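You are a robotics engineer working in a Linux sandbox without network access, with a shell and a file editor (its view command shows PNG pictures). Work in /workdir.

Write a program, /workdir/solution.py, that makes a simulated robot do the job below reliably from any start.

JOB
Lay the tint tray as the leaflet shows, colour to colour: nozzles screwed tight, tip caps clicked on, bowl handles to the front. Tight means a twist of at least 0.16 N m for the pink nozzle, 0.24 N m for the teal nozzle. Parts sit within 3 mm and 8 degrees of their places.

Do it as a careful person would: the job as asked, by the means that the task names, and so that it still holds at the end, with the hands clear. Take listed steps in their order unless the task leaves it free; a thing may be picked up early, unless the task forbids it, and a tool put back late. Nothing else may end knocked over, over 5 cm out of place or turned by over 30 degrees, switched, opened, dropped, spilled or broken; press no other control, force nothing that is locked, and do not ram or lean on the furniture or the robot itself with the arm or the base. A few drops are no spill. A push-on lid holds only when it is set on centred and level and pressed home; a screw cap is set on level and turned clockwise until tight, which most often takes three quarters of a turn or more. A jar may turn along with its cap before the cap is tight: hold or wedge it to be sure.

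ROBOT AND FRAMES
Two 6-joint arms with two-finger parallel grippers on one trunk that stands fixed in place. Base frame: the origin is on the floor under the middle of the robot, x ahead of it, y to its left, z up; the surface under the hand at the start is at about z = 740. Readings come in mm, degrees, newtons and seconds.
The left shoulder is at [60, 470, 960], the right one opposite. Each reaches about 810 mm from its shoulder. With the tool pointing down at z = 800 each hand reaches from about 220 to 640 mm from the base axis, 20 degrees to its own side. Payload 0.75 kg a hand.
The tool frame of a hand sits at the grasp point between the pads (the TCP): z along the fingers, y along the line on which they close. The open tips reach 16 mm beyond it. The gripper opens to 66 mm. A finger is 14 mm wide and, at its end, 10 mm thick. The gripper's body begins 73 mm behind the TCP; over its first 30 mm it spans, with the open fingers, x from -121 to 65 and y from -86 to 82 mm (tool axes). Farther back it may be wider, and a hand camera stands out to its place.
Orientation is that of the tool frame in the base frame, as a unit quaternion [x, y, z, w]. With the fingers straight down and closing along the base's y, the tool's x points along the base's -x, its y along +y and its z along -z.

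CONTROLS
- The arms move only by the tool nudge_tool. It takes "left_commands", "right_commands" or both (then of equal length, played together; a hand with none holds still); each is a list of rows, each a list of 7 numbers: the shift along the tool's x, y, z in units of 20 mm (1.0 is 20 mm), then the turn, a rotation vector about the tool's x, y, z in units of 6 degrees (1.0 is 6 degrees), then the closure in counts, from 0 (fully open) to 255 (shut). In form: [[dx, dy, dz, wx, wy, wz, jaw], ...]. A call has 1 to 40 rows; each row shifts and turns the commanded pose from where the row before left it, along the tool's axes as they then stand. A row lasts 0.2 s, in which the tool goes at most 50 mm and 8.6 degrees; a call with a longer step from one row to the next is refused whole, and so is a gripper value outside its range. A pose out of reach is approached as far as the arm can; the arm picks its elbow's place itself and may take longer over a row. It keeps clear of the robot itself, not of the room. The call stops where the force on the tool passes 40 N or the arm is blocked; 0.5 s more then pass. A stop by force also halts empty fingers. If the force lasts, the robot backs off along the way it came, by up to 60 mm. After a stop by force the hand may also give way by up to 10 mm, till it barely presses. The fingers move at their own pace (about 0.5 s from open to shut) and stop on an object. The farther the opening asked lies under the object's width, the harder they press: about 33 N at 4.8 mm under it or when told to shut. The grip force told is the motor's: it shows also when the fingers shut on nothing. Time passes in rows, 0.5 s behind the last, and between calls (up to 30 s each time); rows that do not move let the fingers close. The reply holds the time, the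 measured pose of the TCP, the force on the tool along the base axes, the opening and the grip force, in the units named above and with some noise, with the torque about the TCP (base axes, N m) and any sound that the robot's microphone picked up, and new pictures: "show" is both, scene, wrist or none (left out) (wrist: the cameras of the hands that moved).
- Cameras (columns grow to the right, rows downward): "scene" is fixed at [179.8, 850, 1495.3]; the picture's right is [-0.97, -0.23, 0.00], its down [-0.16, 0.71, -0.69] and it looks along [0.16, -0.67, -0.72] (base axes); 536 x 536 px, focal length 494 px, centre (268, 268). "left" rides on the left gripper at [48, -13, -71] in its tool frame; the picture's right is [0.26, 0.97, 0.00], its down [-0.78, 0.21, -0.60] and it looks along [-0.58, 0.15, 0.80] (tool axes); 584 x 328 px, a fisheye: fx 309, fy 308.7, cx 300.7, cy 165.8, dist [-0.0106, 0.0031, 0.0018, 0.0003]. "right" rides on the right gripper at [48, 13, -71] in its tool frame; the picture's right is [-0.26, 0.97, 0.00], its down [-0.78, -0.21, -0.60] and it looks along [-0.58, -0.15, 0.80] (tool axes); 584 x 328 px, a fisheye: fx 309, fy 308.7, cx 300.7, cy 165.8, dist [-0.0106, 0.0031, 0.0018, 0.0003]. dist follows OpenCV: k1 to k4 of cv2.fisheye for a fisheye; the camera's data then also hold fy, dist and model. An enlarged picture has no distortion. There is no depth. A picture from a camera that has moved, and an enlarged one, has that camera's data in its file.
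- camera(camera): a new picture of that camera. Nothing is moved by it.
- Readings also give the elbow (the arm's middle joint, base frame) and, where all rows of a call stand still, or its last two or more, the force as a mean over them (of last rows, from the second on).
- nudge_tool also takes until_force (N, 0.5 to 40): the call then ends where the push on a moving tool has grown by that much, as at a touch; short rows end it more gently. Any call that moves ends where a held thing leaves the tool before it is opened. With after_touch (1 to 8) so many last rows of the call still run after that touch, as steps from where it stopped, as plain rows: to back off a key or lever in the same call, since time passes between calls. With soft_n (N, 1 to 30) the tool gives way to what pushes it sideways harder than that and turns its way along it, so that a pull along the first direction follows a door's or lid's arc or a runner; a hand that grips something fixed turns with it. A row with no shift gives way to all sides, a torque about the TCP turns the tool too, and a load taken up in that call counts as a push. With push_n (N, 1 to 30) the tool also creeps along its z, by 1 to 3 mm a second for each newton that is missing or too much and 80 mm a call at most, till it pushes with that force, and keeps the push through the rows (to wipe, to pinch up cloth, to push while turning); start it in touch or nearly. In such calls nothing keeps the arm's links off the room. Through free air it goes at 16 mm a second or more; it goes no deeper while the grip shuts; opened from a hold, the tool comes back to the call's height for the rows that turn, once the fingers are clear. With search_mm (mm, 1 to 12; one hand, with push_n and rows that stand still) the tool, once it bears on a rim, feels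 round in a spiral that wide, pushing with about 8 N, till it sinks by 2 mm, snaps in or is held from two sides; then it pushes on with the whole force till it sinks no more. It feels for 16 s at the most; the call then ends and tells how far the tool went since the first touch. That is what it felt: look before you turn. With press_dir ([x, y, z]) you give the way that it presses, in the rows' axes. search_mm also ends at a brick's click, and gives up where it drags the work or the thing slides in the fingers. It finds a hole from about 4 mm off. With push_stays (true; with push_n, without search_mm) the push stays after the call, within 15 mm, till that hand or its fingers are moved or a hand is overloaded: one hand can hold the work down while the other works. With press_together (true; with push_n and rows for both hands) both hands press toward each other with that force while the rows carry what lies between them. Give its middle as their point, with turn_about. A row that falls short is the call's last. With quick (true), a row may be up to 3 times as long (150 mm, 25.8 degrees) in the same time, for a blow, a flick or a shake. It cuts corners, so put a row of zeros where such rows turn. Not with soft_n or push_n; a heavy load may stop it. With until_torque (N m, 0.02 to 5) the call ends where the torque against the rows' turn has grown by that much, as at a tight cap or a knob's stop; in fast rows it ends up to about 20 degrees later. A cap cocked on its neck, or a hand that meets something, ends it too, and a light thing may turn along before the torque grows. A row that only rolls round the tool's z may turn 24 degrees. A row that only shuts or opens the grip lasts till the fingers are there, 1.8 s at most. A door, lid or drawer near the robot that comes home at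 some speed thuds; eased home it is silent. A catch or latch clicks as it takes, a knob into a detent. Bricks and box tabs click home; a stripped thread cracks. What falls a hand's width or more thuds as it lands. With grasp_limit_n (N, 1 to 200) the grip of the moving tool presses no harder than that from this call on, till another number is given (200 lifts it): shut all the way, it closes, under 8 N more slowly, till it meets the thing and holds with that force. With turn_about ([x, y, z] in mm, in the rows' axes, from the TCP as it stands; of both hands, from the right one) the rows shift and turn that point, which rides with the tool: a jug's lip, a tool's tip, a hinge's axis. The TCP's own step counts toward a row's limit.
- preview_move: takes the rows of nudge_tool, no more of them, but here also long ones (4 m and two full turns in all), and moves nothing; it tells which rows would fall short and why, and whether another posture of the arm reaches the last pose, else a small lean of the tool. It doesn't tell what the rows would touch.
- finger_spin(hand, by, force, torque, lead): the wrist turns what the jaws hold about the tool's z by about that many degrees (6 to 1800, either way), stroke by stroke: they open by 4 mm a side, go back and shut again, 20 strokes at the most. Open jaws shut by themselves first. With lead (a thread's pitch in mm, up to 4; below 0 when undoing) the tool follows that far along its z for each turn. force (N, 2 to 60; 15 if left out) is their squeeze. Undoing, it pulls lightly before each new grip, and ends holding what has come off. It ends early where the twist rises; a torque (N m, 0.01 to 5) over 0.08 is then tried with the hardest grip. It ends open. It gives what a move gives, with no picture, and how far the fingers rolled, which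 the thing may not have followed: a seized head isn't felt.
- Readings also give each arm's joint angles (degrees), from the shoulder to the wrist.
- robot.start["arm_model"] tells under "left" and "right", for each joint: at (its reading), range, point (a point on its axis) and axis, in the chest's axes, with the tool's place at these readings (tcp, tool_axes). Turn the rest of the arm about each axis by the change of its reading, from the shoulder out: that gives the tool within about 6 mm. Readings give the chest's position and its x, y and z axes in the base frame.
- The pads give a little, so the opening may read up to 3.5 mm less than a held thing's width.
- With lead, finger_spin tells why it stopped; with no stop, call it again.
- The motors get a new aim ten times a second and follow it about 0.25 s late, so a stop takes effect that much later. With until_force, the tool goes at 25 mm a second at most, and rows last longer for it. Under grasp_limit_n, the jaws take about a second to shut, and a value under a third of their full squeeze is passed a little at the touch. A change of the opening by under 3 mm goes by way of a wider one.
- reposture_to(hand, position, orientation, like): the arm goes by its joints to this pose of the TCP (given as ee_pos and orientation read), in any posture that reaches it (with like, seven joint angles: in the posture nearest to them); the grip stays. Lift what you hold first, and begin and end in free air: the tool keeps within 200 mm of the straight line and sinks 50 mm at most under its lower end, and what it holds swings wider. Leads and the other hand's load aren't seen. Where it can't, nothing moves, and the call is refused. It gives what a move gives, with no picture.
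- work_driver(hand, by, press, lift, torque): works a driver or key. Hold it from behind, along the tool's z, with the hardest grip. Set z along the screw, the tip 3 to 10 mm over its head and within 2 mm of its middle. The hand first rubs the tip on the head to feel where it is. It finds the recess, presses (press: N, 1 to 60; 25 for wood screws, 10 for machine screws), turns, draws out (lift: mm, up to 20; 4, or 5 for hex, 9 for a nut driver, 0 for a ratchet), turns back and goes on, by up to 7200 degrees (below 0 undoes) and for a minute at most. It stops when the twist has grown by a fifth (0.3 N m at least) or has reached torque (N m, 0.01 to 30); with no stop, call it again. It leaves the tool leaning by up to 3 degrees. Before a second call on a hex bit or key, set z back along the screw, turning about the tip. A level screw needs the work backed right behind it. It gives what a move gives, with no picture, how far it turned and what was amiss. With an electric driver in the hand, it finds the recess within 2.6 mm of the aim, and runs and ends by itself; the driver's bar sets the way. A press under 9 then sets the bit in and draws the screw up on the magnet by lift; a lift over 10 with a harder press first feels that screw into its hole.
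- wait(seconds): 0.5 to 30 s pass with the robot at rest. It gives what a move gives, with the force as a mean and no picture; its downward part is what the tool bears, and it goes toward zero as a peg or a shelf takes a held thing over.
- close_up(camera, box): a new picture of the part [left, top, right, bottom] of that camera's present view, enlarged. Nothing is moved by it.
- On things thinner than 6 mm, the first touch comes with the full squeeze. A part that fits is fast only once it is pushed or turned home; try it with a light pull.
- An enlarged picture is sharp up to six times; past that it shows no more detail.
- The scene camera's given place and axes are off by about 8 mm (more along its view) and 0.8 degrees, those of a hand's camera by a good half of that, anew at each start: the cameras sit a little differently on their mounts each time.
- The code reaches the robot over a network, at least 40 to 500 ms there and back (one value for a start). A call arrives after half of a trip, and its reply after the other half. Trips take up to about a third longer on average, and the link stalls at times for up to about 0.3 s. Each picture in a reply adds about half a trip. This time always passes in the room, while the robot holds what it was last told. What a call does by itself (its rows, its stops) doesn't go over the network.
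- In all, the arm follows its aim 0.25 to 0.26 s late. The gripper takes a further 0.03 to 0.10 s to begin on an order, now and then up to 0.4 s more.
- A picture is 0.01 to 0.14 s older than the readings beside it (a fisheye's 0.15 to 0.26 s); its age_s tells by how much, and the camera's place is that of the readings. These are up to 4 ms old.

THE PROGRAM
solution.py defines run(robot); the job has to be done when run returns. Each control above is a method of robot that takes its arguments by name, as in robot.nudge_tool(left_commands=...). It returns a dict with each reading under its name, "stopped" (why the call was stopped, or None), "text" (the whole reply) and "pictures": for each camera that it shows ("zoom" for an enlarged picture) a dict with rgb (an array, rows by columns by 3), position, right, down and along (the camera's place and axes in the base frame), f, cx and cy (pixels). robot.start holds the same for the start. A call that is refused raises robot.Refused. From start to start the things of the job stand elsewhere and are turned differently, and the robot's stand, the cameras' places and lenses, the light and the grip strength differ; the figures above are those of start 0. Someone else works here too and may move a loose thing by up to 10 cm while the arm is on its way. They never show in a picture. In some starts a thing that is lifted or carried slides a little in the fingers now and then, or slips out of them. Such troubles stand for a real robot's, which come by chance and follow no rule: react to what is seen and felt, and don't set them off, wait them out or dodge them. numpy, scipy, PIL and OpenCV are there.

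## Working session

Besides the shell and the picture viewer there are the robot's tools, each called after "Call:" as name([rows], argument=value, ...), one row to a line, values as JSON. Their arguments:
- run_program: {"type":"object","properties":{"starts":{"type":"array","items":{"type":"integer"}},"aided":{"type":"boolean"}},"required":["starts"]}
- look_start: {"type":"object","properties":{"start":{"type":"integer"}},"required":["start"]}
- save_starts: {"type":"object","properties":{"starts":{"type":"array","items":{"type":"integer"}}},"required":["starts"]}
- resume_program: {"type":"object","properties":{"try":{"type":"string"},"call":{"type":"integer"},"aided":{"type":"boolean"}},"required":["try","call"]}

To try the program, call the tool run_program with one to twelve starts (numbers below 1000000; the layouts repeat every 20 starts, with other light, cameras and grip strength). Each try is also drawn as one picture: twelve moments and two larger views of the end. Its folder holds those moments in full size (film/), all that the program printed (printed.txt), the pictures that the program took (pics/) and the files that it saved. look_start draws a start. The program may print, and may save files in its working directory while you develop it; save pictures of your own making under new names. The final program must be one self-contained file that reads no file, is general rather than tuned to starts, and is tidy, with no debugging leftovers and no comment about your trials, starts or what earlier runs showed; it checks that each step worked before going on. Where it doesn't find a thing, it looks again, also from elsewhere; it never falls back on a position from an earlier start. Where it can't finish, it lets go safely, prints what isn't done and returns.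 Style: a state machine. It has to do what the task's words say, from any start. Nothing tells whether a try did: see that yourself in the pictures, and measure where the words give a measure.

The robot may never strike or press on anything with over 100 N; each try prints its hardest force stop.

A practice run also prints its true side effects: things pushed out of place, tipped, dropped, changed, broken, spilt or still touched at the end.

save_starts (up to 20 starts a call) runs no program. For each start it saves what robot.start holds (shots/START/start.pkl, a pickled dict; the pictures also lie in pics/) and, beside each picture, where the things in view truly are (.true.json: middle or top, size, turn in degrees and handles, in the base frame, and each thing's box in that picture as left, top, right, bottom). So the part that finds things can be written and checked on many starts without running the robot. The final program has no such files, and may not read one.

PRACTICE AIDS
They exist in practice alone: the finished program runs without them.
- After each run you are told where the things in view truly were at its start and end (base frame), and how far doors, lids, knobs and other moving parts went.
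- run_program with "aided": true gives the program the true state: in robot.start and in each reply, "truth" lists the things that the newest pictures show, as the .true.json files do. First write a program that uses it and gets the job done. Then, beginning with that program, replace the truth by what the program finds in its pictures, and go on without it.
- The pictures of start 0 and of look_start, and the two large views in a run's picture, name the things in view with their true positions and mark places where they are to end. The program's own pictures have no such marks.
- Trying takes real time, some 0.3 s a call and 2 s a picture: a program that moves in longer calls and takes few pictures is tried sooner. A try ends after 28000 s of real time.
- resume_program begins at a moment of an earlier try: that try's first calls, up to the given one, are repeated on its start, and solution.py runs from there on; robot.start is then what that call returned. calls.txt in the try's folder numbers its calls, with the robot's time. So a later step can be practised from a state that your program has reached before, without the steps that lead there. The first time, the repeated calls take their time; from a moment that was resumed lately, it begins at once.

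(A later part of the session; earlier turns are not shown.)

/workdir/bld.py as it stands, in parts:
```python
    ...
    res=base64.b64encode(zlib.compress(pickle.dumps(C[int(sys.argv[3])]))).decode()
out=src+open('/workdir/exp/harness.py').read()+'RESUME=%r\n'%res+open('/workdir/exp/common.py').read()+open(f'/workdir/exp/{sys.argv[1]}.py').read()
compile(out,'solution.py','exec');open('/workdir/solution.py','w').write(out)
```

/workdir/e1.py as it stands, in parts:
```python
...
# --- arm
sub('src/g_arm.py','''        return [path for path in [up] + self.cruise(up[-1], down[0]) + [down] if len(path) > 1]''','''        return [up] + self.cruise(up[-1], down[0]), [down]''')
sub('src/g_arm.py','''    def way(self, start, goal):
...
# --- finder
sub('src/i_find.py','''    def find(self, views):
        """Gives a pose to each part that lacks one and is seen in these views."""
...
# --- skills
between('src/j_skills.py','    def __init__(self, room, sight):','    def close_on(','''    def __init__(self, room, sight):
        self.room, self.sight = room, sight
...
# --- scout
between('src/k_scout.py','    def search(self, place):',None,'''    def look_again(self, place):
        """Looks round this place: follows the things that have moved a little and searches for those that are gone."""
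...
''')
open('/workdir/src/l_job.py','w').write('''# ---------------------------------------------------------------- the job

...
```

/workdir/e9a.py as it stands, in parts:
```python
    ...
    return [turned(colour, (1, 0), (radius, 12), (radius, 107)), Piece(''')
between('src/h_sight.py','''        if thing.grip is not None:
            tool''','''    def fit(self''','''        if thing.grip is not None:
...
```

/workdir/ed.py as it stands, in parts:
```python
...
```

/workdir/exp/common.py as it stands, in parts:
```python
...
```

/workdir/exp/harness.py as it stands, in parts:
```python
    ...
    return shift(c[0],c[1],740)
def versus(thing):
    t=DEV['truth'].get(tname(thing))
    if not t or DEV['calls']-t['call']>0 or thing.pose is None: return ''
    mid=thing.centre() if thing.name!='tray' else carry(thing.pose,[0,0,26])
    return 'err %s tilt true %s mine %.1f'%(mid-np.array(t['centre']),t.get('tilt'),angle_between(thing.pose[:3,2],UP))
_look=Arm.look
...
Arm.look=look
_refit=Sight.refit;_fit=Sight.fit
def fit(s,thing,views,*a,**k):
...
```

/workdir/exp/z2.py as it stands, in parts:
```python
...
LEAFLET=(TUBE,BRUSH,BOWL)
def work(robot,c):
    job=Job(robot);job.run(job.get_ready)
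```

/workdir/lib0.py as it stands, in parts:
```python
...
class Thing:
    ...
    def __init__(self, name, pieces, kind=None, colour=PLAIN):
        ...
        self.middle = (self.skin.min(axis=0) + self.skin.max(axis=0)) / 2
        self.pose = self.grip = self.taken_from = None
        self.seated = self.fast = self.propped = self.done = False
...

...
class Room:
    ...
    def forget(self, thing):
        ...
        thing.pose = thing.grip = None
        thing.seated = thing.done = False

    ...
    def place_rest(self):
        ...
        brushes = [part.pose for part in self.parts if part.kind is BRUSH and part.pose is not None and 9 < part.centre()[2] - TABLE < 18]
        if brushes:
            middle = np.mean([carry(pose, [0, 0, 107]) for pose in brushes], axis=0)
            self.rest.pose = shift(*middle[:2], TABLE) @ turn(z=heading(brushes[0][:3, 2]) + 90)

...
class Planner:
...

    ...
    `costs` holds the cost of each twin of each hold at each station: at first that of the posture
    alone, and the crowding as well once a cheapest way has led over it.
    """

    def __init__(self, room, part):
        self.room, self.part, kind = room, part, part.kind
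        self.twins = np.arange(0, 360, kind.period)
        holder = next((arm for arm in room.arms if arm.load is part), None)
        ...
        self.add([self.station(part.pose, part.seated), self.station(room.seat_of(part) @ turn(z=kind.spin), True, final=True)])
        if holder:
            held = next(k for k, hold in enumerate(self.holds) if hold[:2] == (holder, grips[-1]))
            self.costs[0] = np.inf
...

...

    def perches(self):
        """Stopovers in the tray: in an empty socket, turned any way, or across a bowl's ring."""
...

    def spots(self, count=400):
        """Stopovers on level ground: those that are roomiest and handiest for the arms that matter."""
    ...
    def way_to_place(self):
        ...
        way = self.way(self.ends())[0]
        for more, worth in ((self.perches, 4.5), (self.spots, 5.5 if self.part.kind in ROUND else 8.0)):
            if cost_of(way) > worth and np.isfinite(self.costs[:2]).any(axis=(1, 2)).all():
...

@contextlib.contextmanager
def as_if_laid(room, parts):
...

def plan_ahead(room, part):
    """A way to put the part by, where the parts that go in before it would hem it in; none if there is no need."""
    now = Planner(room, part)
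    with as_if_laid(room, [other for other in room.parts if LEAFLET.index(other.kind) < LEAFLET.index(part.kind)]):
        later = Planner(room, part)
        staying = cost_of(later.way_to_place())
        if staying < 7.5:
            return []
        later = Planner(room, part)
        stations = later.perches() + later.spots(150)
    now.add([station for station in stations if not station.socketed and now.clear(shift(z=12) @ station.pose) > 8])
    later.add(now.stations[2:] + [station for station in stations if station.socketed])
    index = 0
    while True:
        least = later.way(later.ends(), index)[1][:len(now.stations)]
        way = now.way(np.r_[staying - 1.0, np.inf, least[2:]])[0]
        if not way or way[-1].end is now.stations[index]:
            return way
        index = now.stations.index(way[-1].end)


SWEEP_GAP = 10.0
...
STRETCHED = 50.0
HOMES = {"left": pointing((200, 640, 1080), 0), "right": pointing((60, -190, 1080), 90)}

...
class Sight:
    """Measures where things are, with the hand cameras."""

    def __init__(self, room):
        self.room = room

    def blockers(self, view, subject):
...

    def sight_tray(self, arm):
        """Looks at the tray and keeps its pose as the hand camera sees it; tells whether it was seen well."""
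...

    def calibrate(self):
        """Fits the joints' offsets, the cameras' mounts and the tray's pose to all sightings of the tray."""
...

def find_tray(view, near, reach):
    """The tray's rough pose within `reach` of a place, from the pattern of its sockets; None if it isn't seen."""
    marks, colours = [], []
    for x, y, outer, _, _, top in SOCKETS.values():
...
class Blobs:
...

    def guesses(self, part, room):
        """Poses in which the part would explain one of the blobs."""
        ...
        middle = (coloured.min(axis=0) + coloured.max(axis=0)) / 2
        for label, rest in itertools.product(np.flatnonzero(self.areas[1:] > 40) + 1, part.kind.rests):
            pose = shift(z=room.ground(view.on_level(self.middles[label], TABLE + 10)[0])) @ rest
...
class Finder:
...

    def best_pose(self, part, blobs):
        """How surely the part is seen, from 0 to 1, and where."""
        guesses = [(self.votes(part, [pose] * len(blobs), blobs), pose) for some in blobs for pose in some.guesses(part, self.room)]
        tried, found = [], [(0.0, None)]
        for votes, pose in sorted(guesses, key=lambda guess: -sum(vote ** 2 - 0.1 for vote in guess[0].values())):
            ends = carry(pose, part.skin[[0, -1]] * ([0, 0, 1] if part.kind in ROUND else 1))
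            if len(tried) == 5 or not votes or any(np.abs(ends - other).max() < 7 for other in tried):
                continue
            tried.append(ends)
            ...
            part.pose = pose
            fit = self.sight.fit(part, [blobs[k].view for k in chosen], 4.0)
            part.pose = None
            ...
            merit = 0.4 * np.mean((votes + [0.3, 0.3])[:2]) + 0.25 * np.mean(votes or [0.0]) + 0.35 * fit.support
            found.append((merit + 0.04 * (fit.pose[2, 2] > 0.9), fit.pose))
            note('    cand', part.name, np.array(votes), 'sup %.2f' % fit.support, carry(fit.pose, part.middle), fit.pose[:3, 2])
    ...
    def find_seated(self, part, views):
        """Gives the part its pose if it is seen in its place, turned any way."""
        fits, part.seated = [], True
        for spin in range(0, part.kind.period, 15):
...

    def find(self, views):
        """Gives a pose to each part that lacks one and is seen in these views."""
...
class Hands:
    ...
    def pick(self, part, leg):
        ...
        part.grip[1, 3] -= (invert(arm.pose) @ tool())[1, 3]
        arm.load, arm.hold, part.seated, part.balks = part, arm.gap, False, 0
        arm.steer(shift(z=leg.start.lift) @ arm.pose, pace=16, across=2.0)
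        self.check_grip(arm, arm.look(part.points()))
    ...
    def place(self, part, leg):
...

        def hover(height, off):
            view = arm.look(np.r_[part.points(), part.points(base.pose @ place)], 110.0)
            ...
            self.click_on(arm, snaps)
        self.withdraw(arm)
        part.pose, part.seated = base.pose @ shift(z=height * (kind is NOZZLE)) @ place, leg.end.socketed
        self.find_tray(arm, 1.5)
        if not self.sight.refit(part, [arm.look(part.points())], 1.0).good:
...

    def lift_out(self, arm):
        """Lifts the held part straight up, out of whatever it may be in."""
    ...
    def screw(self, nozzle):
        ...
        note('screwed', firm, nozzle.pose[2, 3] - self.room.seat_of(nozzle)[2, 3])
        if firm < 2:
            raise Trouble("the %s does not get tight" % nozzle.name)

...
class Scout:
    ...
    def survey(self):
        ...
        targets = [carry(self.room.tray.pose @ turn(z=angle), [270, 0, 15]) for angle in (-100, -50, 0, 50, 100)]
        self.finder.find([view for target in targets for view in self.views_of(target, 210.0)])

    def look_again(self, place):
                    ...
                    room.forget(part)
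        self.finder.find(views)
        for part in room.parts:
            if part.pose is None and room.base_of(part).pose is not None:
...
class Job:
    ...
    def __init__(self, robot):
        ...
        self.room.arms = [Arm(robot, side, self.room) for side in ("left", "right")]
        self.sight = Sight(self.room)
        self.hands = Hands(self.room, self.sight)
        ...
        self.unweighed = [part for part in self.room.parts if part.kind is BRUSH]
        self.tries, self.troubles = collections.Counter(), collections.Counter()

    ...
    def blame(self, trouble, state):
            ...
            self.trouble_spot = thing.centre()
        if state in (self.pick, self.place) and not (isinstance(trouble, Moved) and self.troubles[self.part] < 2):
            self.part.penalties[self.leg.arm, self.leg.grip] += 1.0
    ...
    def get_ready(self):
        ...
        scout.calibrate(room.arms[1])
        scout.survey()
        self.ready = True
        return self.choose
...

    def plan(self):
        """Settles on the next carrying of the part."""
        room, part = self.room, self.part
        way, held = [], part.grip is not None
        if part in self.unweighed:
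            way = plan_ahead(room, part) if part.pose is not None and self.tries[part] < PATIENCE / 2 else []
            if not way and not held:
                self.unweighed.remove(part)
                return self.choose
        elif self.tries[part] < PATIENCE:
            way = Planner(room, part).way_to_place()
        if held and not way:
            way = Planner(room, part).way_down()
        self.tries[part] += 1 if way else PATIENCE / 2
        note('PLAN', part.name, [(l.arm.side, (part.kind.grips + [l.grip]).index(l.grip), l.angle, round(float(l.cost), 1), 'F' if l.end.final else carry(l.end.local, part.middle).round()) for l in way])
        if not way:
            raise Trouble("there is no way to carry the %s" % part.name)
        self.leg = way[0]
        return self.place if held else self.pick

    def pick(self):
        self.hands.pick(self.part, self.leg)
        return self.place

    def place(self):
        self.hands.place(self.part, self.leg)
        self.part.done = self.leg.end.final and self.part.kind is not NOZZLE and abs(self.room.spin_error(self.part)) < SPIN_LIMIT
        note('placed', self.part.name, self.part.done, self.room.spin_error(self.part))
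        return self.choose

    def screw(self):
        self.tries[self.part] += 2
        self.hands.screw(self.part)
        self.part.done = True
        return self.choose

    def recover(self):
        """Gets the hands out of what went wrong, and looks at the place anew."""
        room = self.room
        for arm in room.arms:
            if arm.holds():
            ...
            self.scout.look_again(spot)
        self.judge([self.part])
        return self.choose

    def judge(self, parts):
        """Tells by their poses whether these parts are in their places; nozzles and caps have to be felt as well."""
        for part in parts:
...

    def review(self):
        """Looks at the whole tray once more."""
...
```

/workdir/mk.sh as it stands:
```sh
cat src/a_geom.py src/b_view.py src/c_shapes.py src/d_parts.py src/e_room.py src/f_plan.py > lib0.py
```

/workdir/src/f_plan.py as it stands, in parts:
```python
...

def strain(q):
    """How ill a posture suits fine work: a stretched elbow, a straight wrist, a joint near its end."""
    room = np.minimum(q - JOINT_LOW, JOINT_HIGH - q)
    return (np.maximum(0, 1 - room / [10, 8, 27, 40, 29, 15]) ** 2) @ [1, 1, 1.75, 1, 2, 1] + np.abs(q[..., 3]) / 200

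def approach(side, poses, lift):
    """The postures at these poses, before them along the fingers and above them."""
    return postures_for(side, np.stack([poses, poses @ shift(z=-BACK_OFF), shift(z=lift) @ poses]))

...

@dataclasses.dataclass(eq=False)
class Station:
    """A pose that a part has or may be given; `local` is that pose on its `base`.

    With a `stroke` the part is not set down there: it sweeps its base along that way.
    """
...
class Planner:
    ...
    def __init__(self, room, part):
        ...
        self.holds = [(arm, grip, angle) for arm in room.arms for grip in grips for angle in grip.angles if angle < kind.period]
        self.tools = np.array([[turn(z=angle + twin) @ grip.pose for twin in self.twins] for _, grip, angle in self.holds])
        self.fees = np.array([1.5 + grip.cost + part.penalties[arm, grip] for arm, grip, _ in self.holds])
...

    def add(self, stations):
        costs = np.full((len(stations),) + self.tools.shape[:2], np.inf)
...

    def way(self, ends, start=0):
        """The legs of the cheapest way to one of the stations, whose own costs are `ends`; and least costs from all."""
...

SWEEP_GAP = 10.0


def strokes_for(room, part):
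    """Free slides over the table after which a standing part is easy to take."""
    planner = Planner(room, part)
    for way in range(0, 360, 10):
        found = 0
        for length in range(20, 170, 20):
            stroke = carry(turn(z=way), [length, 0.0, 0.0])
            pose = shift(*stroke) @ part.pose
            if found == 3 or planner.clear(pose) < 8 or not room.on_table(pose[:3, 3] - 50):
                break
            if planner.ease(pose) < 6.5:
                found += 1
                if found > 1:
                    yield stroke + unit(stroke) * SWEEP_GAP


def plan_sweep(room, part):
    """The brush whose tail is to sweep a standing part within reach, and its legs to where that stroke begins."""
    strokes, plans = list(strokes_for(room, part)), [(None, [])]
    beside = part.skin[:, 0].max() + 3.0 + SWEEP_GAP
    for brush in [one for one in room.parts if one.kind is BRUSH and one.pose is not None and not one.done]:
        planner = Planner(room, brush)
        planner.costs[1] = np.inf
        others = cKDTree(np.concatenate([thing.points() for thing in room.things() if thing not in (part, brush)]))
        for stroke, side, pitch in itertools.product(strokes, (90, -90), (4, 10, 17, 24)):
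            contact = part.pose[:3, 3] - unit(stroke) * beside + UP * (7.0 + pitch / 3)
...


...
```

```bash
cd /workdir; export OMP_NUM_THREADS=1 OPENBLAS_NUM_THREADS=1; cat > p7.py <<'EOF'
import sys,time,lib0 as S,lay,dbg,numpy as np,itertools
np.set_printoptions(precision=0,suppress=True,linewidth=200)
st=int(sys.argv[1]);r=lay.build(S,st);t=r.part(S.BOTTLE,S.TEAL)
if len(sys.argv)<3: t.pose=r.seat_of(t);t.seated=t.done=True
p=r.part(S.BOTTLE,S.PINK);b=r.part(S.BRUSH,S.TEAL)
K={11:[(80, 170), (90, 130), (100, 130),(110, 110),(120, 110),(160, 90), (170, 90), (180, 90), (-170, 90), (-160, 90), (-150, 110), (-140, 130)],18:[(100, 70),(110, 50),(120,50),(170,50),(180,50),(-170,50),(-160, 50),(-150, 50),(-140, 50),(-130,70)],10:[(70,90),(80,90),(90,70),(100,70),(110,70),(170,70),(180,70),(-170,70),(-160,90)]}[st]
for (h,L),side,pitch in itertools.product(K,(90,-90),(4,10,17,24)):
    stroke=S.carry(S.turn(z=h),[L,0,0]);c=p.pose[:3,3]-S.unit(stroke)*35+S.UP*(7+pitch/3);pose=S.shift(*c)@S.turn(z=h+side)@S.lying(0,-pitch,at=20);res=[]
    for arm in r.arms:
        for gi,g in enumerate(b.kind.grips[:21]):
            for a in(0,180):
                T=np.array([S.shift(*stroke*s)@pose@S.turn(z=a)@g.pose for s in(0,.5,1)]);Q=S.approach(arm.side,T,30.)
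                if np.isfinite(S.posture_cost(Q)).all() and T[0,2,2]<.1:
                    w=min(dbg.why(S,r,arm,q,g.opening,[b]) for q in Q.reshape(-1,6));res.append((round(float(w[0]),1),w[1],arm.side[0],gi,a))
    if res: print(h,L,side,pitch,sorted(res)[::-1][:3])
EOF
python p7.py 11; echo; python p7.py 18
```

```text
90 130 90 4 [(-11.7, 'bracket-teal tube', 'r', 17, 0)]
90 130 90 10 [(1.0, 'link-shelf', 'r', 17, 0), (-8.3, 'bracket-tray', 'r', 16, 0)]
90 130 90 17 [(1.8, 'link-shelf', 'r', 16, 0), (-10.5, 'bracket-tray', 'r', 15, 0)]
90 130 90 24 [(6.7, 'bracket-tray', 'r', 15, 0), (-3.8, 'cam-tray', 'r', 14, 180), (-13.1, 'bracket-tray', 'r', 14, 0)]
100 130 90 4 [(-20.6, 'link-shelf', 'r', 17, 0), (-25.8, 'bracket-table', 'r', 16, 0), (-26.9, 'link-shelf', 'r', 19, 180)]
100 130 90 10 [(-19.9, 'rail-tray', 'r', 14, 180), (-21.4, 'link-shelf', 'r', 16, 0), (-26.0, 'link-shelf', 'r', 17, 0)]
100 130 90 17 [(-9.8, 'link-shelf', 'r', 14, 180), (-17.8, 'link-shelf', 'r', 15, 0), (-25.6, 'link-shelf', 'r', 16, 0)]
100 130 90 24 [(-9.3, 'link-shelf', 'r', 15, 180), (-14.4, 'link-shelf', 'r', 14, 0), (-15.7, 'link-shelf', 'r', 14, 180)]
110 110 90 4 [(-50.9, 'link-shelf', 'r', 16, 0), (-53.9, 'link-shelf', 'r', 18, 0), (-53.9, 'link-shelf', 'r', 17, 0)]
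110 110 90 10 [(-51.8, 'link-shelf', 'r', 16, 0), (-52.3, 'rail-shelf', 'r', 15, 0), (-53.2, 'link-shelf', 'r', 17, 0)]
110 110 90 17 [(-51.9, 'link-shelf', 'r', 15, 0), (-52.1, 'rail-shelf', 'r', 14, 0), (-53.8, 'link-shelf', 'r', 16, 0)]
110 110 90 24 [(-50.9, 'link-shelf', 'r', 14, 0), (-51.2, 'link-shelf', 'r', 14, 180), (-54.1, 'link-shelf', 'r', 15, 0)]
120 110 90 4 [(-75.3, 'link-shelf', 'r', 8, 180), (-76.8, 'link-shelf', 'r', 7, 180), (-79.3, 'link-shelf', 'r', 20, 180)]
120 110 90 10 [(-77.0, 'link-shelf', 'r', 7, 180), (-77.7, 'link-shelf', 'r', 20, 180), (-78.8, 'link-shelf', 'r', 8, 180)]
120 110 90 17 [(-74.8, 'link-shelf', 'r', 7, 180), (-75.9, 'link-shelf', 'r', 20, 180), (-79.1, 'link-shelf', 'r', 19, 180)]
120 110 90 24 [(-74.4, 'link-shelf', 'r', 20, 180), (-75.1, 'link-shelf', 'r', 19, 180)]
160 90 90 4 [(-157.2, 'link-shelf', 'r', 20, 180), (-174.1, 'link-shelf', 'r', 18, 0), (-181.9, 'link-shelf', 'r', 19, 180)]
160 90 90 10 [(-158.3, 'link-shelf', 'r', 18, 0), (-166.3, 'link-shelf', 'r', 19, 180), (-182.7, 'link-shelf', 'r', 17, 0)]
160 90 90 17 [(-149.4, 'link-shelf', 'r', 19, 180), (-163.5, 'link-shelf', 'r', 17, 0), (-185.3, 'link-shelf', 'r', 16, 0)]
160 90 90 24 [(-145.4, 'link-shelf', 'r', 17, 0), (-165.2, 'link-shelf', 'r', 16, 0), (-197.3, 'link-shelf', 'r', 15, 0)]
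-150 110 -90 17 [(-19.9, 'bracket-teal bottle', 'l', 15, 0), (-27.7, 'wrist-teal bottle', 'l', 14, 180)]
-150 110 -90 24 [(-11.4, 'wrist-teal bottle', 'l', 14, 180), (-19.0, 'wrist-teal bottle', 'l', 14, 0), (-19.8, 'bracket-teal bottle', 'l', 15, 0)]
-140 130 -90 4 [(-13.6, 'cam-tray', 'l', 19, 180)]

100 70 90 4 [(-11.4, 'bracket-teal tube', 'r', 17, 0), (-16.7, 'link-shelf', 'r', 19, 180), (-19.0, 'link-shelf', 'r', 18, 0)]
100 70 90 10 [(-9.4, 'link-shelf', 'r', 16, 0), (-15.6, 'link-shelf', 'r', 17, 0), (-22.1, 'link-shelf', 'r', 19, 180)]
100 70 90 17 [(-9.4, 'bracket-teal tube', 'r', 15, 0), (-9.7, 'rail-shelf', 'r', 14, 180), (-15.8, 'link-shelf', 'r', 16, 0)]
100 70 90 24 [(-8.1, 'rail-shelf', 'r', 14, 180), (-8.6, 'rail-shelf', 'r', 14, 0), (-13.3, 'link-shelf', 'r', 15, 0)]
110 50 90 4 [(-45.4, 'link-shelf', 'r', 20, 180), (-48.3, 'rail-shelf', 'r', 17, 0), (-49.5, 'link-shelf', 'r', 7, 180)]
110 50 90 10 [(-45.1, 'link-shelf', 'r', 19, 180), (-45.3, 'link-shelf', 'r', 20, 180), (-45.8, 'link-shelf', 'r', 18, 0)]
110 50 90 17 [(-45.2, 'link-shelf', 'r', 17, 0), (-46.3, 'link-shelf', 'r', 19, 180), (-47.5, 'link-shelf', 'r', 20, 180)]
110 50 90 24 [(-45.2, 'link-shelf', 'r', 16, 0), (-46.7, 'link-shelf', 'r', 15, 0), (-47.1, 'link-shelf', 'r', 19, 180)]
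120 50 90 4 [(-66.4, 'link-shelf', 'r', 7, 180), (-69.6, 'link-shelf', 'r', 8, 180), (-72.6, 'link-shelf', 'r', 20, 180)]
120 50 90 10 [(-64.0, 'link-shelf', 'r', 7, 180), (-67.2, 'link-shelf', 'r', 20, 180), (-74.6, 'link-shelf', 'r', 19, 180)]
120 50 90 17 [(-64.5, 'link-shelf', 'r', 20, 180), (-69.5, 'link-shelf', 'r', 19, 180), (-70.6, 'link-shelf', 'r', 7, 180)]
120 50 90 24 [(-61.8, 'link-shelf', 'r', 20, 180), (-64.8, 'link-shelf', 'r', 19, 180), (-80.7, 'link-shelf', 'r', 7, 180)]
```

```bash
cd /workdir; cat > e9c.py <<'EOF'
from ed import *
sub('src/f_plan.py','''def approach(side, poses, lift):''','''def approach(side, poses, lift, back=BACK_OFF):''')
sub('src/f_plan.py','poses @ shift(z=-BACK_OFF), shift','poses @ shift(z=-back), shift')
between('src/f_plan.py','''    With a `stroke`''','''@dataclasses.dataclass
class Leg''','''    With a `swing`, the part is not set down there but sweeps its base along.
    """

    pose: np.ndarray
    base: Thing
    local: np.ndarray
    lift: float
    socketed: bool = False
    cost: float = 0.0
    final: bool = False
    swing: object = None

    def approach(self, side, tools):
        return approach(side, tools, self.lift, 0.0 if self.swing else BACK_OFF)


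@dataclasses.dataclass
class Swing:
    """An arc over the table round a `pivot`, given in the frame of the thing that is swept along it."""

    pivot: np.ndarray
    sense: int
    length: float = 0.0

    def by(self, length):
        return shift(*self.pivot) @ turn(z=self.sense * np.degrees(length / norm(self.pivot))) @ shift(*-self.pivot)


''')
between('src/f_plan.py','''    def add(self, stations):''','''    def way(self, ends''','''    def posture_costs(self, station):
        costs, tools = np.full(self.tools.shape[:2], np.inf), station.pose @ self.tools
        for side in SHOULDER:
            fit = (self.sides == side)[:, None] & (tools[..., 2, 2] < 0.1) & (np.abs(tools[..., 2, 1]) < 0.65)
            costs[fit] = posture_cost(station.approach(side, tools[fit])) + (2.0 * tools[fit][:, 2, 1]) ** 2
        return costs

    def crowding(self, station, hold, twin):
        arm, grip, _ = self.holds[hold]
        postures = station.approach(arm.side, station.pose @ self.tools[hold, twin])
        return crowding_cost(self.spaces[arm, station.socketed], postures, grip.opening)

    def full_costs(self, station, least):
        """The costs at a station, crowding and all, but none under `least`."""
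        costs = self.posture_costs(station)
        for hold, twin in np.argwhere(np.isfinite(costs + least)):
            costs[hold, twin] += self.crowding(station, hold, twin)
        return np.maximum(costs, least)

    def easy_at(self, pose):
        """Whether the part would be easy to take at this pose."""
        station = self.station(pose)
        costs = self.posture_costs(station) + self.fees[:, None]
        return any(costs[hold, twin] + self.crowding(station, hold, twin) < EASY for hold, twin in np.argwhere(costs < EASY))

    def add(self, stations, tables=None):
        if tables is not None:
            self.checked |= {(len(self.stations) + index, hold, twin) for index, hold, twin in np.argwhere(np.isfinite(tables))}
        tables = [self.posture_costs(station) for station in stations] if tables is None else tables
        self.stations, self.costs = self.stations + stations, np.r_[self.costs, np.reshape(tables, (-1,) + self.costs.shape[1:])]

    def check(self, index, hold, twin):
        """Adds the crowding to one cost; tells whether that had not been done before."""
        if (index, hold, twin) in self.checked:
            return False
        self.costs[index, hold, twin] += self.crowding(self.stations[index], hold, twin)
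        self.checked.add((index, hold, twin))
        return True

''')
sub('src/f_plan.py','''        self.tools = np.array(''','''        self.sides = np.array([arm.side for arm, _, _ in self.holds])
        self.tools = np.array(''')
sub('src/f_plan.py','''

def strain(q):''','''
EASY = 6.5


def strain(q):''')
between('src/f_plan.py','SWEEP_GAP = 10.0','SCREWING_GAP = 46.0','''SWEEP_GAP = 10.0
SWEEP_STEP = 15.0


def sweeps(room, part, brush, planner, easy):
    """The stations from which a brush's tail can swing a standing part to where it is `easy` to take, and their costs."""
    others = cKDTree(np.concatenate([thing.points() for thing in room.things() if thing not in (part, brush)]))
    for yaw, sense, pitch, radius in itertools.product(range(0, 360, 10), (1, -1), (5, 14, 23, 32), (220.0, 320.0, 800.0)):
        local = turn(z=yaw) @ shift(0, sense * (part.skin[:, 0].max() + 3.0), 6.0 + pitch / 3.5) @ lying(0.0, -pitch, at=18.0)
        swing, costs, arrived = Swing(carry(turn(z=yaw), [radius, 0.0, 0.0]), sense), 0.0, 0
        for length in np.r_[-SWEEP_GAP, SWEEP_STEP:180.0:SWEEP_STEP]:
            moved = part.pose @ swing.by(length)
            costs = planner.full_costs(Station(moved @ local, part, local, 30.0, swing=swing), costs)
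            swept = np.r_[brush.points(moved @ local)[::3], part.points(moved)[::7]]
            if np.isinf(costs).all() or others.query(swept, distance_upper_bound=7.0)[0].min() < 7.0 or not room.on_table(moved[:3, 3] - 50):
                break
            arrived = arrived + 1 if easy(*(moved[:2, 3] / 10).round() * 10) else 0
            if arrived == 2:
                swing.length = length
                yield Station(part.pose @ swing.by(-SWEEP_GAP) @ local, part, local, 30.0, cost=length / 100, swing=swing), costs
                break


def plan_sweep(room, part):
    """The brush with which to sweep a standing part within reach, and its legs to where that begins."""
    taker, plans = Planner(room, part), [(None, [])]
    easy = functools.lru_cache(None)(lambda x, y: taker.easy_at(shift(x, y, part.pose[2, 3])))
    for brush in [one for one in room.parts if one.kind is BRUSH and one.pose is not None and not one.done]:
        planner, own = Planner(room, brush), room.seat_of(brush)[:3, 3]
        planner.costs[1] = np.inf
        for station, costs in sweeps(room, part, brush, planner, easy):
            planner.add([station], [costs])
        planner.add([station for station in planner.perches() if norm(station.pose[:3, 3] - own) > 1] + planner.spots(100))
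        plans.append((brush, planner.way(np.array([0.0 if station.swing else np.inf for station in planner.stations]))[0]))
        note('SWEEPS', brush.name, sum(bool(station.swing) for station in planner.stations), cost_of(plans[-1][1]))
    return min(plans, key=lambda plan: cost_of(plan[1]))


''')
EOF
python e9c.py; python bld.py z1; cat > p6.py <<'EOF'
import sys,time,lib0 as S,lay,numpy as np
np.set_printoptions(precision=0,suppress=True,linewidth=200);S.note=print
for st in map(int,sys.argv[1:]):
    r=lay.build(S,st);t=r.part(S.BOTTLE,S.TEAL);t.pose=r.seat_of(t);t.seated=t.done=True;p=r.part(S.BOTTLE,S.PINK);t0=time.time()
    b,w=S.plan_sweep(r,p)
    print(st,b and b.name,[(l.arm.side,b.kind.grips.index(l.grip),int(l.angle),round(float(l.cost),1),l.end.socketed,l.end.pose[:3,3],round(S.heading(-l.end.pose[:3,2])),round(90-S.angle_between(l.end.pose[:3,2],S.UP)),l.end.swing and (S.norm(l.end.swing.pivot),l.end.swing.length,(p.pose@l.end.swing.by(l.end.swing.length))[:2,3])) for l in w],'%.0fs'%(time.time()-t0),flush=True)
EOF
export OMP_NUM_THREADS=1 OPENBLAS_NUM_THREADS=1; (timeout 560 python p6.py 10 11 > o1.txt 2>&1 & timeout 560 python p6.py 18 15 > o2.txt 2>&1; wait); cat o1.txt o2.txt | sed 's/array//g; s/np.float64//g'
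```

```text
SWEEPS pink brush 51 6.571113610646843
SWEEPS teal brush 51 5.541716298792032
10 teal brush [('left', 7, 180, 5.5, True, ([388., 334., 747.]), -180, 90, None), ('left', 14, 0, 2.6, False, ([673., -84., 746.]), -68, 32, (320.00000000000006, (75.0), ([ 562., -100.])))] 92s
SWEEPS pink brush 29 7.07381539208982
SWEEPS teal brush 28 6.642972017376287
11 teal brush [('left', 7, 165, 6.6, True, ([437., 300., 747.]), -180, 90, None), ('left', 14, 180, 2.9, False, ([720., -88., 746.]), -58, 32, (320.0, (75.0), ([ 613., -123.])))] 61s
SWEEPS pink brush 21 8.764909955455407
SWEEPS teal brush 21 6.521766691888214
18 teal brush [('left', 7, 180, 6.5, True, ([442., 282., 747.]), -180, 90, None), ('left', 14, 0, 3.6, False, ([ 716., -132.,  746.]), -48, 32, (320.0, (45.0), ([ 644., -170.])))] 73s
SWEEPS pink brush 49 6.280399764090188
SWEEPS teal brush 52 4.380578506775122
15 teal brush [('left', 20, 180, 4.4, False, ([644., -88., 746.]), -57, 5, (220.0, (60.0), ([ 550., -115.])))] 133s
```

```bash
cd /workdir; cat > e9d.py <<'EOF'
from ed import *
# ---------------- planner: due, former places
sub('src/d_parts.py','self.pose = self.grip = self.taken_from = None','self.pose = self.grip = None\n        self.former_poses = []')
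sub('src/f_plan.py','''    alone, and the crowding as well once a cheapest way has led over it.
    """

    def __init__(self, room, part):
        self.room, self.part, kind = room, part, part.kind
''','''    alone, and the crowding as well once a cheapest way has led over it. A part that is not yet `due`
    keeps out of its own place.
    """

    def __init__(self, room, part, due=True):
        self.room, self.part, self.due, kind = room, part, due, part.kind
''')
sub('src/f_plan.py','''        if holder:
            held''','''        if not due:
            self.costs[1] = np.inf
        if holder:
            held''')
between('src/f_plan.py','    def perches(self):','    def spots(','''    def sockets(self):
        """Stopovers in an empty socket, turned any way."""
        kind, colours = self.part.kind, (PINK, TEAL) if self.due else (-self.part.colour,)
        seats = [self.room.seat_of(self.room.part(kind, colour)) for colour in colours if kind.perch is not None]
        return [self.station(seat @ turn(z=spin), True, cost=0.3) for seat in seats for spin in range(0, 180, 15)
                if self.clear(seat @ shift(z=kind.sink + 15)) > 8]

    def perches(self):
        """Stopovers across a bowl's ring, or where the part has been before."""
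        (x, y, _, _, _, top), perch = SOCKETS["bowl"], self.part.kind.perch
        poses = [self.room.tray.pose @ shift(x, y * colour, top) @ turn(z=yaw) @ perch
                 for colour in (PINK, TEAL) for yaw in range(0, 360, 15) if perch is not None]
        return [self.station(pose) for pose in poses + self.part.former_poses if self.clear(shift(z=12) @ pose) > 8]

''')
between('src/f_plan.py','''        for more, worth in''','''@contextlib''','''        for more, worth in ((lambda: self.sockets() + self.perches(), 4.5), (self.spots, 5.5 if self.part.kind in ROUND else 8.0)):
            if cost_of(way) > worth and np.isfinite(self.costs[:2]).any(axis=(1, 2)).all():
                self.add(more())
                way = self.way(self.ends())[0]
        return way

    def way_down(self):
        """The leg to any stopover."""
        self.add(self.sockets() + self.perches() + self.spots(100))
        return self.way(np.r_[np.inf, np.zeros(len(self.stations) - 1)])[0]


''')
between('src/f_plan.py','def plan_ahead','SWEEP_GAP','''def plan_ahead(room, part):
    """A way to put by a part that is in the way, or that those going in before it would hem in; none if there is no need."""
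    now = Planner(room, part, due=False)
    with as_if_laid(room, [other for other in room.parts if LEAFLET.index(other.kind) < LEAFLET.index(part.kind)]):
        staying = cost_of([] if part.seated or part.grip is not None else Planner(room, part).way_to_place())
        if staying < 7.5:
            return []
        later = Planner(room, part)
        stations = [station for station in later.perches() + later.spots(150) if now.clear(shift(z=12) @ station.pose) > 8]
        later.add(stations + later.sockets())
    sockets, index = now.sockets(), 0
    now.add(stations + sockets)
    while True:
        least = later.way(later.ends(), index)[1][2:2 + len(stations)]
        way = now.way(np.r_[staying - 1.0, np.inf, least, np.full(len(sockets), np.inf)])[0]
        if not way or way[-1].end is now.stations[index]:
            return way
        index = now.stations.index(way[-1].end)


''')
sub('src/f_plan.py','''        planner, own = Planner(room, brush), room.seat_of(brush)[:3, 3]
        planner.costs[1] = np.inf
''','''        planner = Planner(room, brush, due=False)
''')
sub('src/f_plan.py','''        planner.add([station for station in planner.perches() if norm(station.pose[:3, 3] - own) > 1] + planner.spots(100))
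''','''        planner.add(planner.sockets() + planner.perches() + planner.spots(100))
''')
sub('src/e_room.py','''        if brushes:
            middle = np.mean([carry(pose, [0, 0, 107]) for pose in brushes], axis=0)
            self.rest.pose''','''        middle = np.mean([carry(pose, [0, 0, 107]) for pose in brushes], axis=0) if brushes else None
        if brushes and (self.rest.pose is None or norm(middle - self.rest.centre()) > 45 / len(brushes) ** 2):
            self.rest.pose''')
sub('src/e_room.py','thing.seated = thing.done = False','thing.seated = thing.propped = thing.done = False')
sub('src/g_arm.py','pointing((200, 640, 1080), 0)','pointing((-30, 740, 1080), 70)')
# ---------------- sight: scene camera
sub('src/h_sight.py','''    """Measures where things are, with the hand cameras."""

    def __init__(self, room):
        self.room = room
''','''    """Measures where things are: with the hand cameras, and with the scene camera for a second opinion."""

    def __init__(self, robot, room):
        self.robot, self.room = robot, room
        self.scene = View(robot.start["pictures"]["scene"])
''')
between('src/h_sight.py','    def sight_tray','    def calibrate','''    def seek_tray(self, view, spread):
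        """The tray's fit in a view whose camera may be off by `spread`; None if it isn't seen well."""
        tray = self.room.tray
        rough = find_tray(view, tray.pose[:3, 3], 70)
        if rough is None:
            return None
        fit = Fit([view], tray.pieces, match_roughly(view, rough, tray.pieces, 30), spread, view.pose, (14, 10, 7, 4, 3, 3))
        return fit if fit.support > 0.5 and fit.count > 120 else None

    def sight_tray(self, arm):
        """Looks at the tray and keeps its pose as the hand camera sees it."""
        view = arm.look(carry(self.room.tray.pose, TRAY_CORNERS))
        fit = self.seek_tray(view, [30, 30, 30, 10, 10, 10])
        if fit:
            doubt = np.linalg.inv(fit.information[:6, :6] + 1e-6 * np.eye(6)) + np.diag([0.3] * 3 + [0.06] * 3) ** 2
            arm.sightings.append((arm.angles, invert(view.pose) @ fit.pose, np.linalg.cholesky(np.linalg.inv(doubt)).T))

    def overlook(self, points, span):
        """An enlarged picture from the scene camera."""
        return View(self.robot.close_up(camera="scene", box=self.scene.box_around(points, span))["pictures"]["zoom"], self.scene.pose)

    def place_scene_camera(self):
        tray = self.room.tray
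        view = self.overlook(carry(tray.pose, TRAY_CORNERS), 440.0)
        fit = self.seek_tray(view, [15, 15, 25, 1.5, 1.5, 1.5])
        note('scene', fit and (fit.count, fit.support, step_of(invert(view.pose) @ tray.pose @ invert(fit.pose) @ view.pose)))
        if fit:
            self.scene.pose = tray.pose @ invert(fit.pose) @ view.pose

    def cross_check(self, part, view, socket):
        """Fits a held part to the hand's view and to the scene camera's, which is tied to the tray round this socket."""
        tray, second = self.room.tray, self.overlook(np.r_[part.points(), socket[:3, 3] + ring(50, 0)], 240.0)
        tie = Fit([second], tray.pieces, tray.pose, [5, 5, 0, 0, 0, 1], socket, (14, 10, 7, 4, 3, 3), [self.blockers(second, tray)])
        note('  tie', tie.count, tie.support, tie.x[:6])
        if not tie.good:
            return False
        second.pose, second.doubt, view.doubt = tray.pose @ invert(tie.pose) @ second.pose, 0.3, 1.5
        fit = Fit([view, second], part.pieces, part.pose, [2.5, 2.5, 2.5, 3, 3, 4], part.pose @ invert(part.grip), (16, 11, 8, 5, 3, 3),
                  [self.blockers(one, part) for one in (view, second)])
        note('  cross', fit.found, fit.expected, 'foot moved', fit.pose[:3, 3] - part.pose[:3, 3], 'hand off', fit.x[6:9], 'doubt', fit.doubt_at([0, 0, 0]), versus(part), versus(part, fit.pose))
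        seen = fit.found[1] > max(25, 0.35 * fit.expected[1])
        if seen:
            part.grip, part.pose = part.grip @ invert(part.pose) @ fit.pose, fit.pose
        return seen

''')
sub('src/l_job.py','Sight(self.room)','Sight(robot, self.room)')
sub('src/l_job.py','''        scout.survey()
        self.ready''','''        self.sight.place_scene_camera()
        scout.survey()
        self.ready''')
# ---------------- skills
sub('src/j_skills.py','''        arm.load, arm.hold, part.seated, part.balks = part, arm.gap, False, 0
''','''        if not part.seated and not part.propped:
            part.former_poses.append(part.pose)
        arm.load, arm.hold, part.balks = part, arm.gap, 0
        part.seated = part.fast = part.propped = False
''')
between('src/j_skills.py','        def hover(height, off):','    def lift_out','''        def look():
            view = arm.look(np.r_[part.points(), part.points(base.pose @ place)], 110.0)
            self.check_grip(arm, view)
            return view

        def hover(height, off):
            view = look()
            if off > 1 or base is self.room.tray:
                self.find_tray(arm, off)
            self.sight.refit(base, [view], 0.5)
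            if kind is BRUSH and sink:
                self.sight.cross_check(part, view, base.pose @ place)
            make_sure()
            arm.steer(tool(height), part.grip[:3, 3], pace=12)
            note('miss', arm.settle(tool(height), part.grip[:3, 3], across=off / 2), DEV.pop('it', 0))

        def beside():
            """Whether a brush, whose socket is narrow, is seen to have gone down outside it."""
            if kind is not BRUSH or not sink or not self.sight.cross_check(part, look(), base.pose @ place):
                return False
            return norm(carry(invert(base.pose @ place) @ part.pose, [0, 0, sink])[:2]) > 7.0

        make_sure()
        self.go_down(arm, tool(leg.end.lift))
        hover(sink + 10.0, 2.5)
        ray = unit((part.pose[:3, 3] - (arm.pose @ arm.mount)[:3, 3]) * [1, 1, 0])
        for ahead, left in HOPS:
            aside = (ray * (ahead + 0.4 * (kind is NOZZLE)) + np.cross(UP, ray) * left) * kind.play
            hover(sink + 4.0, 1.0)
            height = self.lower(arm, tool, sink)
            note('HOP', ahead, left, 'height', height)
            if height < max(sink - 5.0, 4.0) and not beside():
                break
            arm.relax()
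            arm.slide(shift(z=sink + 7.0 - height) @ arm.pose)
        else:
            raise Trouble("the %s does not go into its place" % part.name)
        if kind is CAP and sink:
            self.click_on(arm, snaps)
        self.withdraw(arm)
        part.pose, part.seated = base.pose @ shift(z=height * (kind is NOZZLE)) @ place, leg.end.socketed
        self.find_tray(arm, 1.5)
        if self.sight.refit(part, [arm.look(part.points())], 3.0 if not sink else 2.0 if kind is BRUSH else 1.0).denied:
            raise Moved("the %s is not seen where it was put" % part.name, part)

    def sweep(self, brush, leg):
        """Swings the held brush so that its tail sweeps the leg's base along."""
        arm, part, swing = leg.arm, leg.end.base, leg.end.swing

        def tool(length, height=0.0):
            return shift(z=height) @ part.pose @ swing.by(length) @ leg.end.local @ turn(z=leg.spin) @ invert(brush.grip)

        def look(off):
            view = arm.look(np.r_[part.points(), brush.points()])
            self.check_grip(arm, view)
            if self.sight.refit(part, [view], off).denied:
                raise Moved("the %s is not where it should be" % part.name, part)

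        self.go_down(arm, tool(-SWEEP_GAP, 90.0))
        for height in (leg.end.lift, 0.0):
            look(3.0)
            arm.steer(tool(-SWEEP_GAP, height), brush.grip[:3, 3], pace=10)
            note('miss', arm.settle(tool(-SWEEP_GAP, height), brush.grip[:3, 3], across=2.0), DEV.pop('it', 0))
        for length in np.r_[0.0:swing.length + 1:SWEEP_STEP, swing.length - SWEEP_GAP]:
            arm.steer(tool(length), brush.grip[:3, 3], pace=5, across=2.0, give=12.0)
            dev_sweep(arm, part, brush, length)
        part.pose = part.pose @ swing.by(swing.length)
        arm.steer(tool(-SWEEP_GAP, 90.0), brush.grip[:3, 3], pace=20, across=4.0, give=20.0)
        look(6.0)

''')
sub('src/j_skills.py','''            raise Trouble("the %s does not get tight" % nozzle.name)''','''            raise Trouble("the %s does not get tight" % nozzle.name)''')
sub('src/j_skills.py','''        self.withdraw(arm)
        self.find_tray(arm, 2.5)
''','''        nozzle.fast = firm == 2
        self.withdraw(arm)
        self.find_tray(arm, 2.5)
''')
sub('src/j_skills.py','if firm < 2:','if not nozzle.fast:')
# ---------------- finder: propped parts
sub('src/i_find.py','''    def guesses(self, part, room):''','''    def guesses(self, part, room, rests):''')
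sub('src/i_find.py','+ 1, part.kind.rests):','+ 1, rests):')
between('src/i_find.py','    def best_pose','        tried, found','''    def best_pose(self, part, blobs):
        """How surely the part is seen, from 0 to 1, and where."""
        rests = part.kind.rests
        if part.propped:
            middle = carry(rests[-1], part.middle)
            rests = [shift(z=8.0) @ shift(*middle) @ turn(y=pitch) @ shift(*-middle) @ rests[-1] for pitch in (-12, 0, 12)]
        guesses = [(self.votes(part, [pose] * len(blobs), blobs), pose) for some in blobs for pose in some.guesses(part, self.room, rests)]
''')
sub('src/i_find.py','[blobs[k].view for k in chosen], 4.0)','[blobs[k].view for k in chosen], 6.0 if part.propped else 4.0)')
sub('src/i_find.py','merit + 0.04 * (fit.pose[2, 2] > 0.9)','merit + 0.07 * (fit.pose[2, 2] > 0.9)')
between('src/i_find.py','    def find(self, views):',None,'''    def find(self, views, passes=((0.84, False), (0.74, False), (0.66, False))):
        """Gives a pose to each part that lacks one and is seen in these views: first to those that are seen best."""
        for (wanted, propped), colour in itertools.product(passes, (PINK, TEAL)):
            blobs = None
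            for part in reversed(self.room.parts):
                if part.pose is None and part.colour == colour:
                    blobs = blobs or [Blobs(view, colour, self.sight.blockers(view, None)) for view in views]
                    part.propped = propped
                    merit, pose = self.best_pose(part, blobs)
                    note('  find', part.name, wanted, merit)
                    if merit > wanted:
                        part.pose, part.fast, blobs = pose, False, None

    def find_anyhow(self, views):
        """As find, but also for parts that are in their places or lie propped on an edge."""
        for likely in (True, False):
            for part in self.room.parts:
                if part.pose is None and part.fast == likely and self.room.base_of(part).pose is not None:
                    self.find_seated(part, views)
            self.find(views, PLAIN_PASSES if likely else ((0.72, True),))
''')
sub('src/i_find.py','passes=((0.84, False), (0.74, False), (0.66, False))','passes=PLAIN_PASSES')
sub('src/i_find.py','''

def find_tray(''','''
#              the merit wanted, and whether for propped parts
PLAIN_PASSES = ((0.84, False), (0.74, False), (0.66, False))


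def find_tray(''')
sub('src/i_find.py','fits, part.seated = [], True','fits, part.seated, part.propped = [], True, False')
between('src/k_scout.py','        self.finder.find(views)\n',None,'        self.finder.find_anyhow(views)\n')
sub('src/k_scout.py','''        self.finder.find([view for target in targets for view in self.views_of(target, 210.0)])''','''        views = [view for target in targets for view in self.views_of(target, 210.0)]
        self.finder.find(views, PLAIN_PASSES + ((0.72, True),))''')
# ---------------- job
between('src/l_job.py','    def plan(self):','    def screw(self):','''    def plan(self):
        """Settles on the next carrying of the part."""
        room, part = self.room, self.part
        way, held = [], part.grip is not None
        early = part in self.unweighed or part in self.borrowed and held
        if early:
            way = plan_ahead(room, part) if part.pose is not None and self.tries[part] < PATIENCE / 2 else []
            if not way and not held:
                self.unweighed.remove(part)
                return self.choose
        elif self.tries[part] < PATIENCE:
            way = Planner(room, part).way_to_place()
            if not way and not held and not part.seated and part.kind in ROUND and part.pose[2, 2] > 0.9:
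                return self.fetch
            if self.borrowed and not held:
                self.unweighed, self.borrowed = list(self.borrowed), set()
                return self.choose
        if held and not way:
            way = Planner(room, part, due=not early).way_down()
        self.take_on(way, 0.5 if early else 1.0)
        return self.place if held else self.pick

    def take_on(self, way, effort):
        self.tries[self.part] += effort if way else PATIENCE / 2
        note('PLAN', self.part.name, [(l.arm.side, (self.part.kind.grips + BRUSH.grips * bool(way[-1].end.swing) + [l.grip]).index(l.grip), l.angle, round(float(l.cost), 1), 'F' if l.end.final else l.end.local[:3, 3].round()) for l in way])
        if not way:
            raise Trouble("there is no way to carry the %s" % self.part.name)
        self.leg = way[0]

    def fetch(self):
        """Borrows a brush to sweep the part, which no hand can take, nearer."""
        brush, way = plan_sweep(self.room, self.part)
        self.take_on(way, 1.0)
        self.part = brush
        self.borrowed.add(brush)
        return self.pick

    def pick(self):
        self.hands.pick(self.part, self.leg)
        return self.sweep if self.leg.end.swing else self.place

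    def sweep(self):
        self.hands.sweep(self.part, self.leg)
        return self.choose

    def place(self):
        self.hands.place(self.part, self.leg)
        self.judge([self.part])
        note('placed', self.part.name, self.part.done, self.room.spin_error(self.part))
        return self.choose

''')
sub('src/l_job.py','''        self.hands.screw(self.part)
        self.part.done = True
''','''        self.hands.screw(self.part)
        self.judge([self.part])
''')
sub('src/l_job.py','''        self.tries, self.troubles''','''        self.borrowed = set()
        self.tries, self.troubles''')
sub('src/l_job.py','self.judge([self.part])\n        return self.choose\n\n    def judge','self.judge(room.parts)\n        return self.choose\n\n    def judge')
between('src/l_job.py','''        """Tells by their poses''','    def review','''        """Tells whether these parts are done: nozzles and caps by how they felt, the others by their poses."""
        for part in parts:
            there = part.seated and norm(part.pose[:3, 3] - self.room.seat_of(part)[:3, 3]) < 6.0
            if part.kind in (NOZZLE, CAP):
                part.done = part.seated and part.fast
            else:
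                part.done = there and abs(self.room.spin_error(part)) < SPIN_LIMIT + 1.5 * part.done

''')
sub('src/l_job.py','if state in (self.pick, self.place) and','if state in (self.pick, self.place, self.sweep) and')
# ---------------- harness
sub('exp/harness.py','def versus(thing):','def versus(thing,pose=None):')
sub('exp/harness.py',"mid=thing.centre() if thing.name!='tray' else carry(thing.pose,[0,0,26])","pose=thing.pose if pose is None else pose\n    mid=carry(pose,thing.middle if thing.name!='tray' else [0,0,26])")
sub('exp/harness.py',"angle_between(thing.pose[:3,2],UP))","angle_between(pose[:3,2],UP))")
sub('exp/harness.py',"_refit=Sight.refit","""_over=Sight.overlook
def overlook(s,*a,**k):
    v=_over(s,*a,**k);v.n=DEV['calls']
    LOG.append(dict(tag='view',n=v.n,side='scene',png=cv2.imencode('.png',v.rgb)[1].tobytes(),pose=v.pose.copy(),f=v.focal[0],c=v.centre,state=state(s.room),truth={n:t for n,t in DEV['truth'].items() if t['call']==v.n}));return v
Sight.overlook=overlook
_refit=Sight.refit""")
open('exp/common.py','a').write('''
def dev_sweep(arm,part,brush,length):
    if not DEV['truth']: return
    arm.robot.camera(camera='scene');note('swept',length,'tail',brush.pose[:3,3],tr(tname(part),tname(brush)))
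''')
open('exp/z2.py','w').write('''def work(robot,c):
    job=Job(robot)
    for p in job.room.parts:
        if p.kind not in (BOTTLE,BRUSH): job.tries[p]=PATIENCE
    job.run(job.get_ready)
''')
EOF
python e9d.py; python bld.py z2; grep -n "Sight(" *.py | grep -v "^lib0\|^solution\|^e9" | cut -c1-120; python - <<'EOF'
import lib0 as S,numpy as np
q=S.posture('left',S.HOMES['left']);print(q)
pose,c=S.arm_balls('left',q);print(c[[3,8,15,23]].round(),pose[:3,3])
EOF
```

```text
br.py:4:F=pickle.load(open('ex.pkl','rb'));room=S.Room();by={t.name:t for t in [room.tray,room.rest]+room.parts};sight=S
e1.py:283:        self.sight = Sight(self.room)
fi.py:12:    c=S.find_corner(views[:4],room.tray.pose);t=time.time();S.Finder(room,S.Sight(room)).find(views)
ov.py:13:                t=by[f['name']];overlay(S,v,f['pose'],t.pieces,im,S.Sight(room).blockers(v,t))
[ 1.08434949e+02 -1.40492256e+01  1.01332835e+02  4.36667337e-15
  9.27163901e+01 -3.84349488e+01]
[[  73.  430. 1130.]
 [  74.  427. 1258.]
 [  30.  561. 1271.]
 [ -30.  740. 1280.]] [ -30.  740. 1080.]
```

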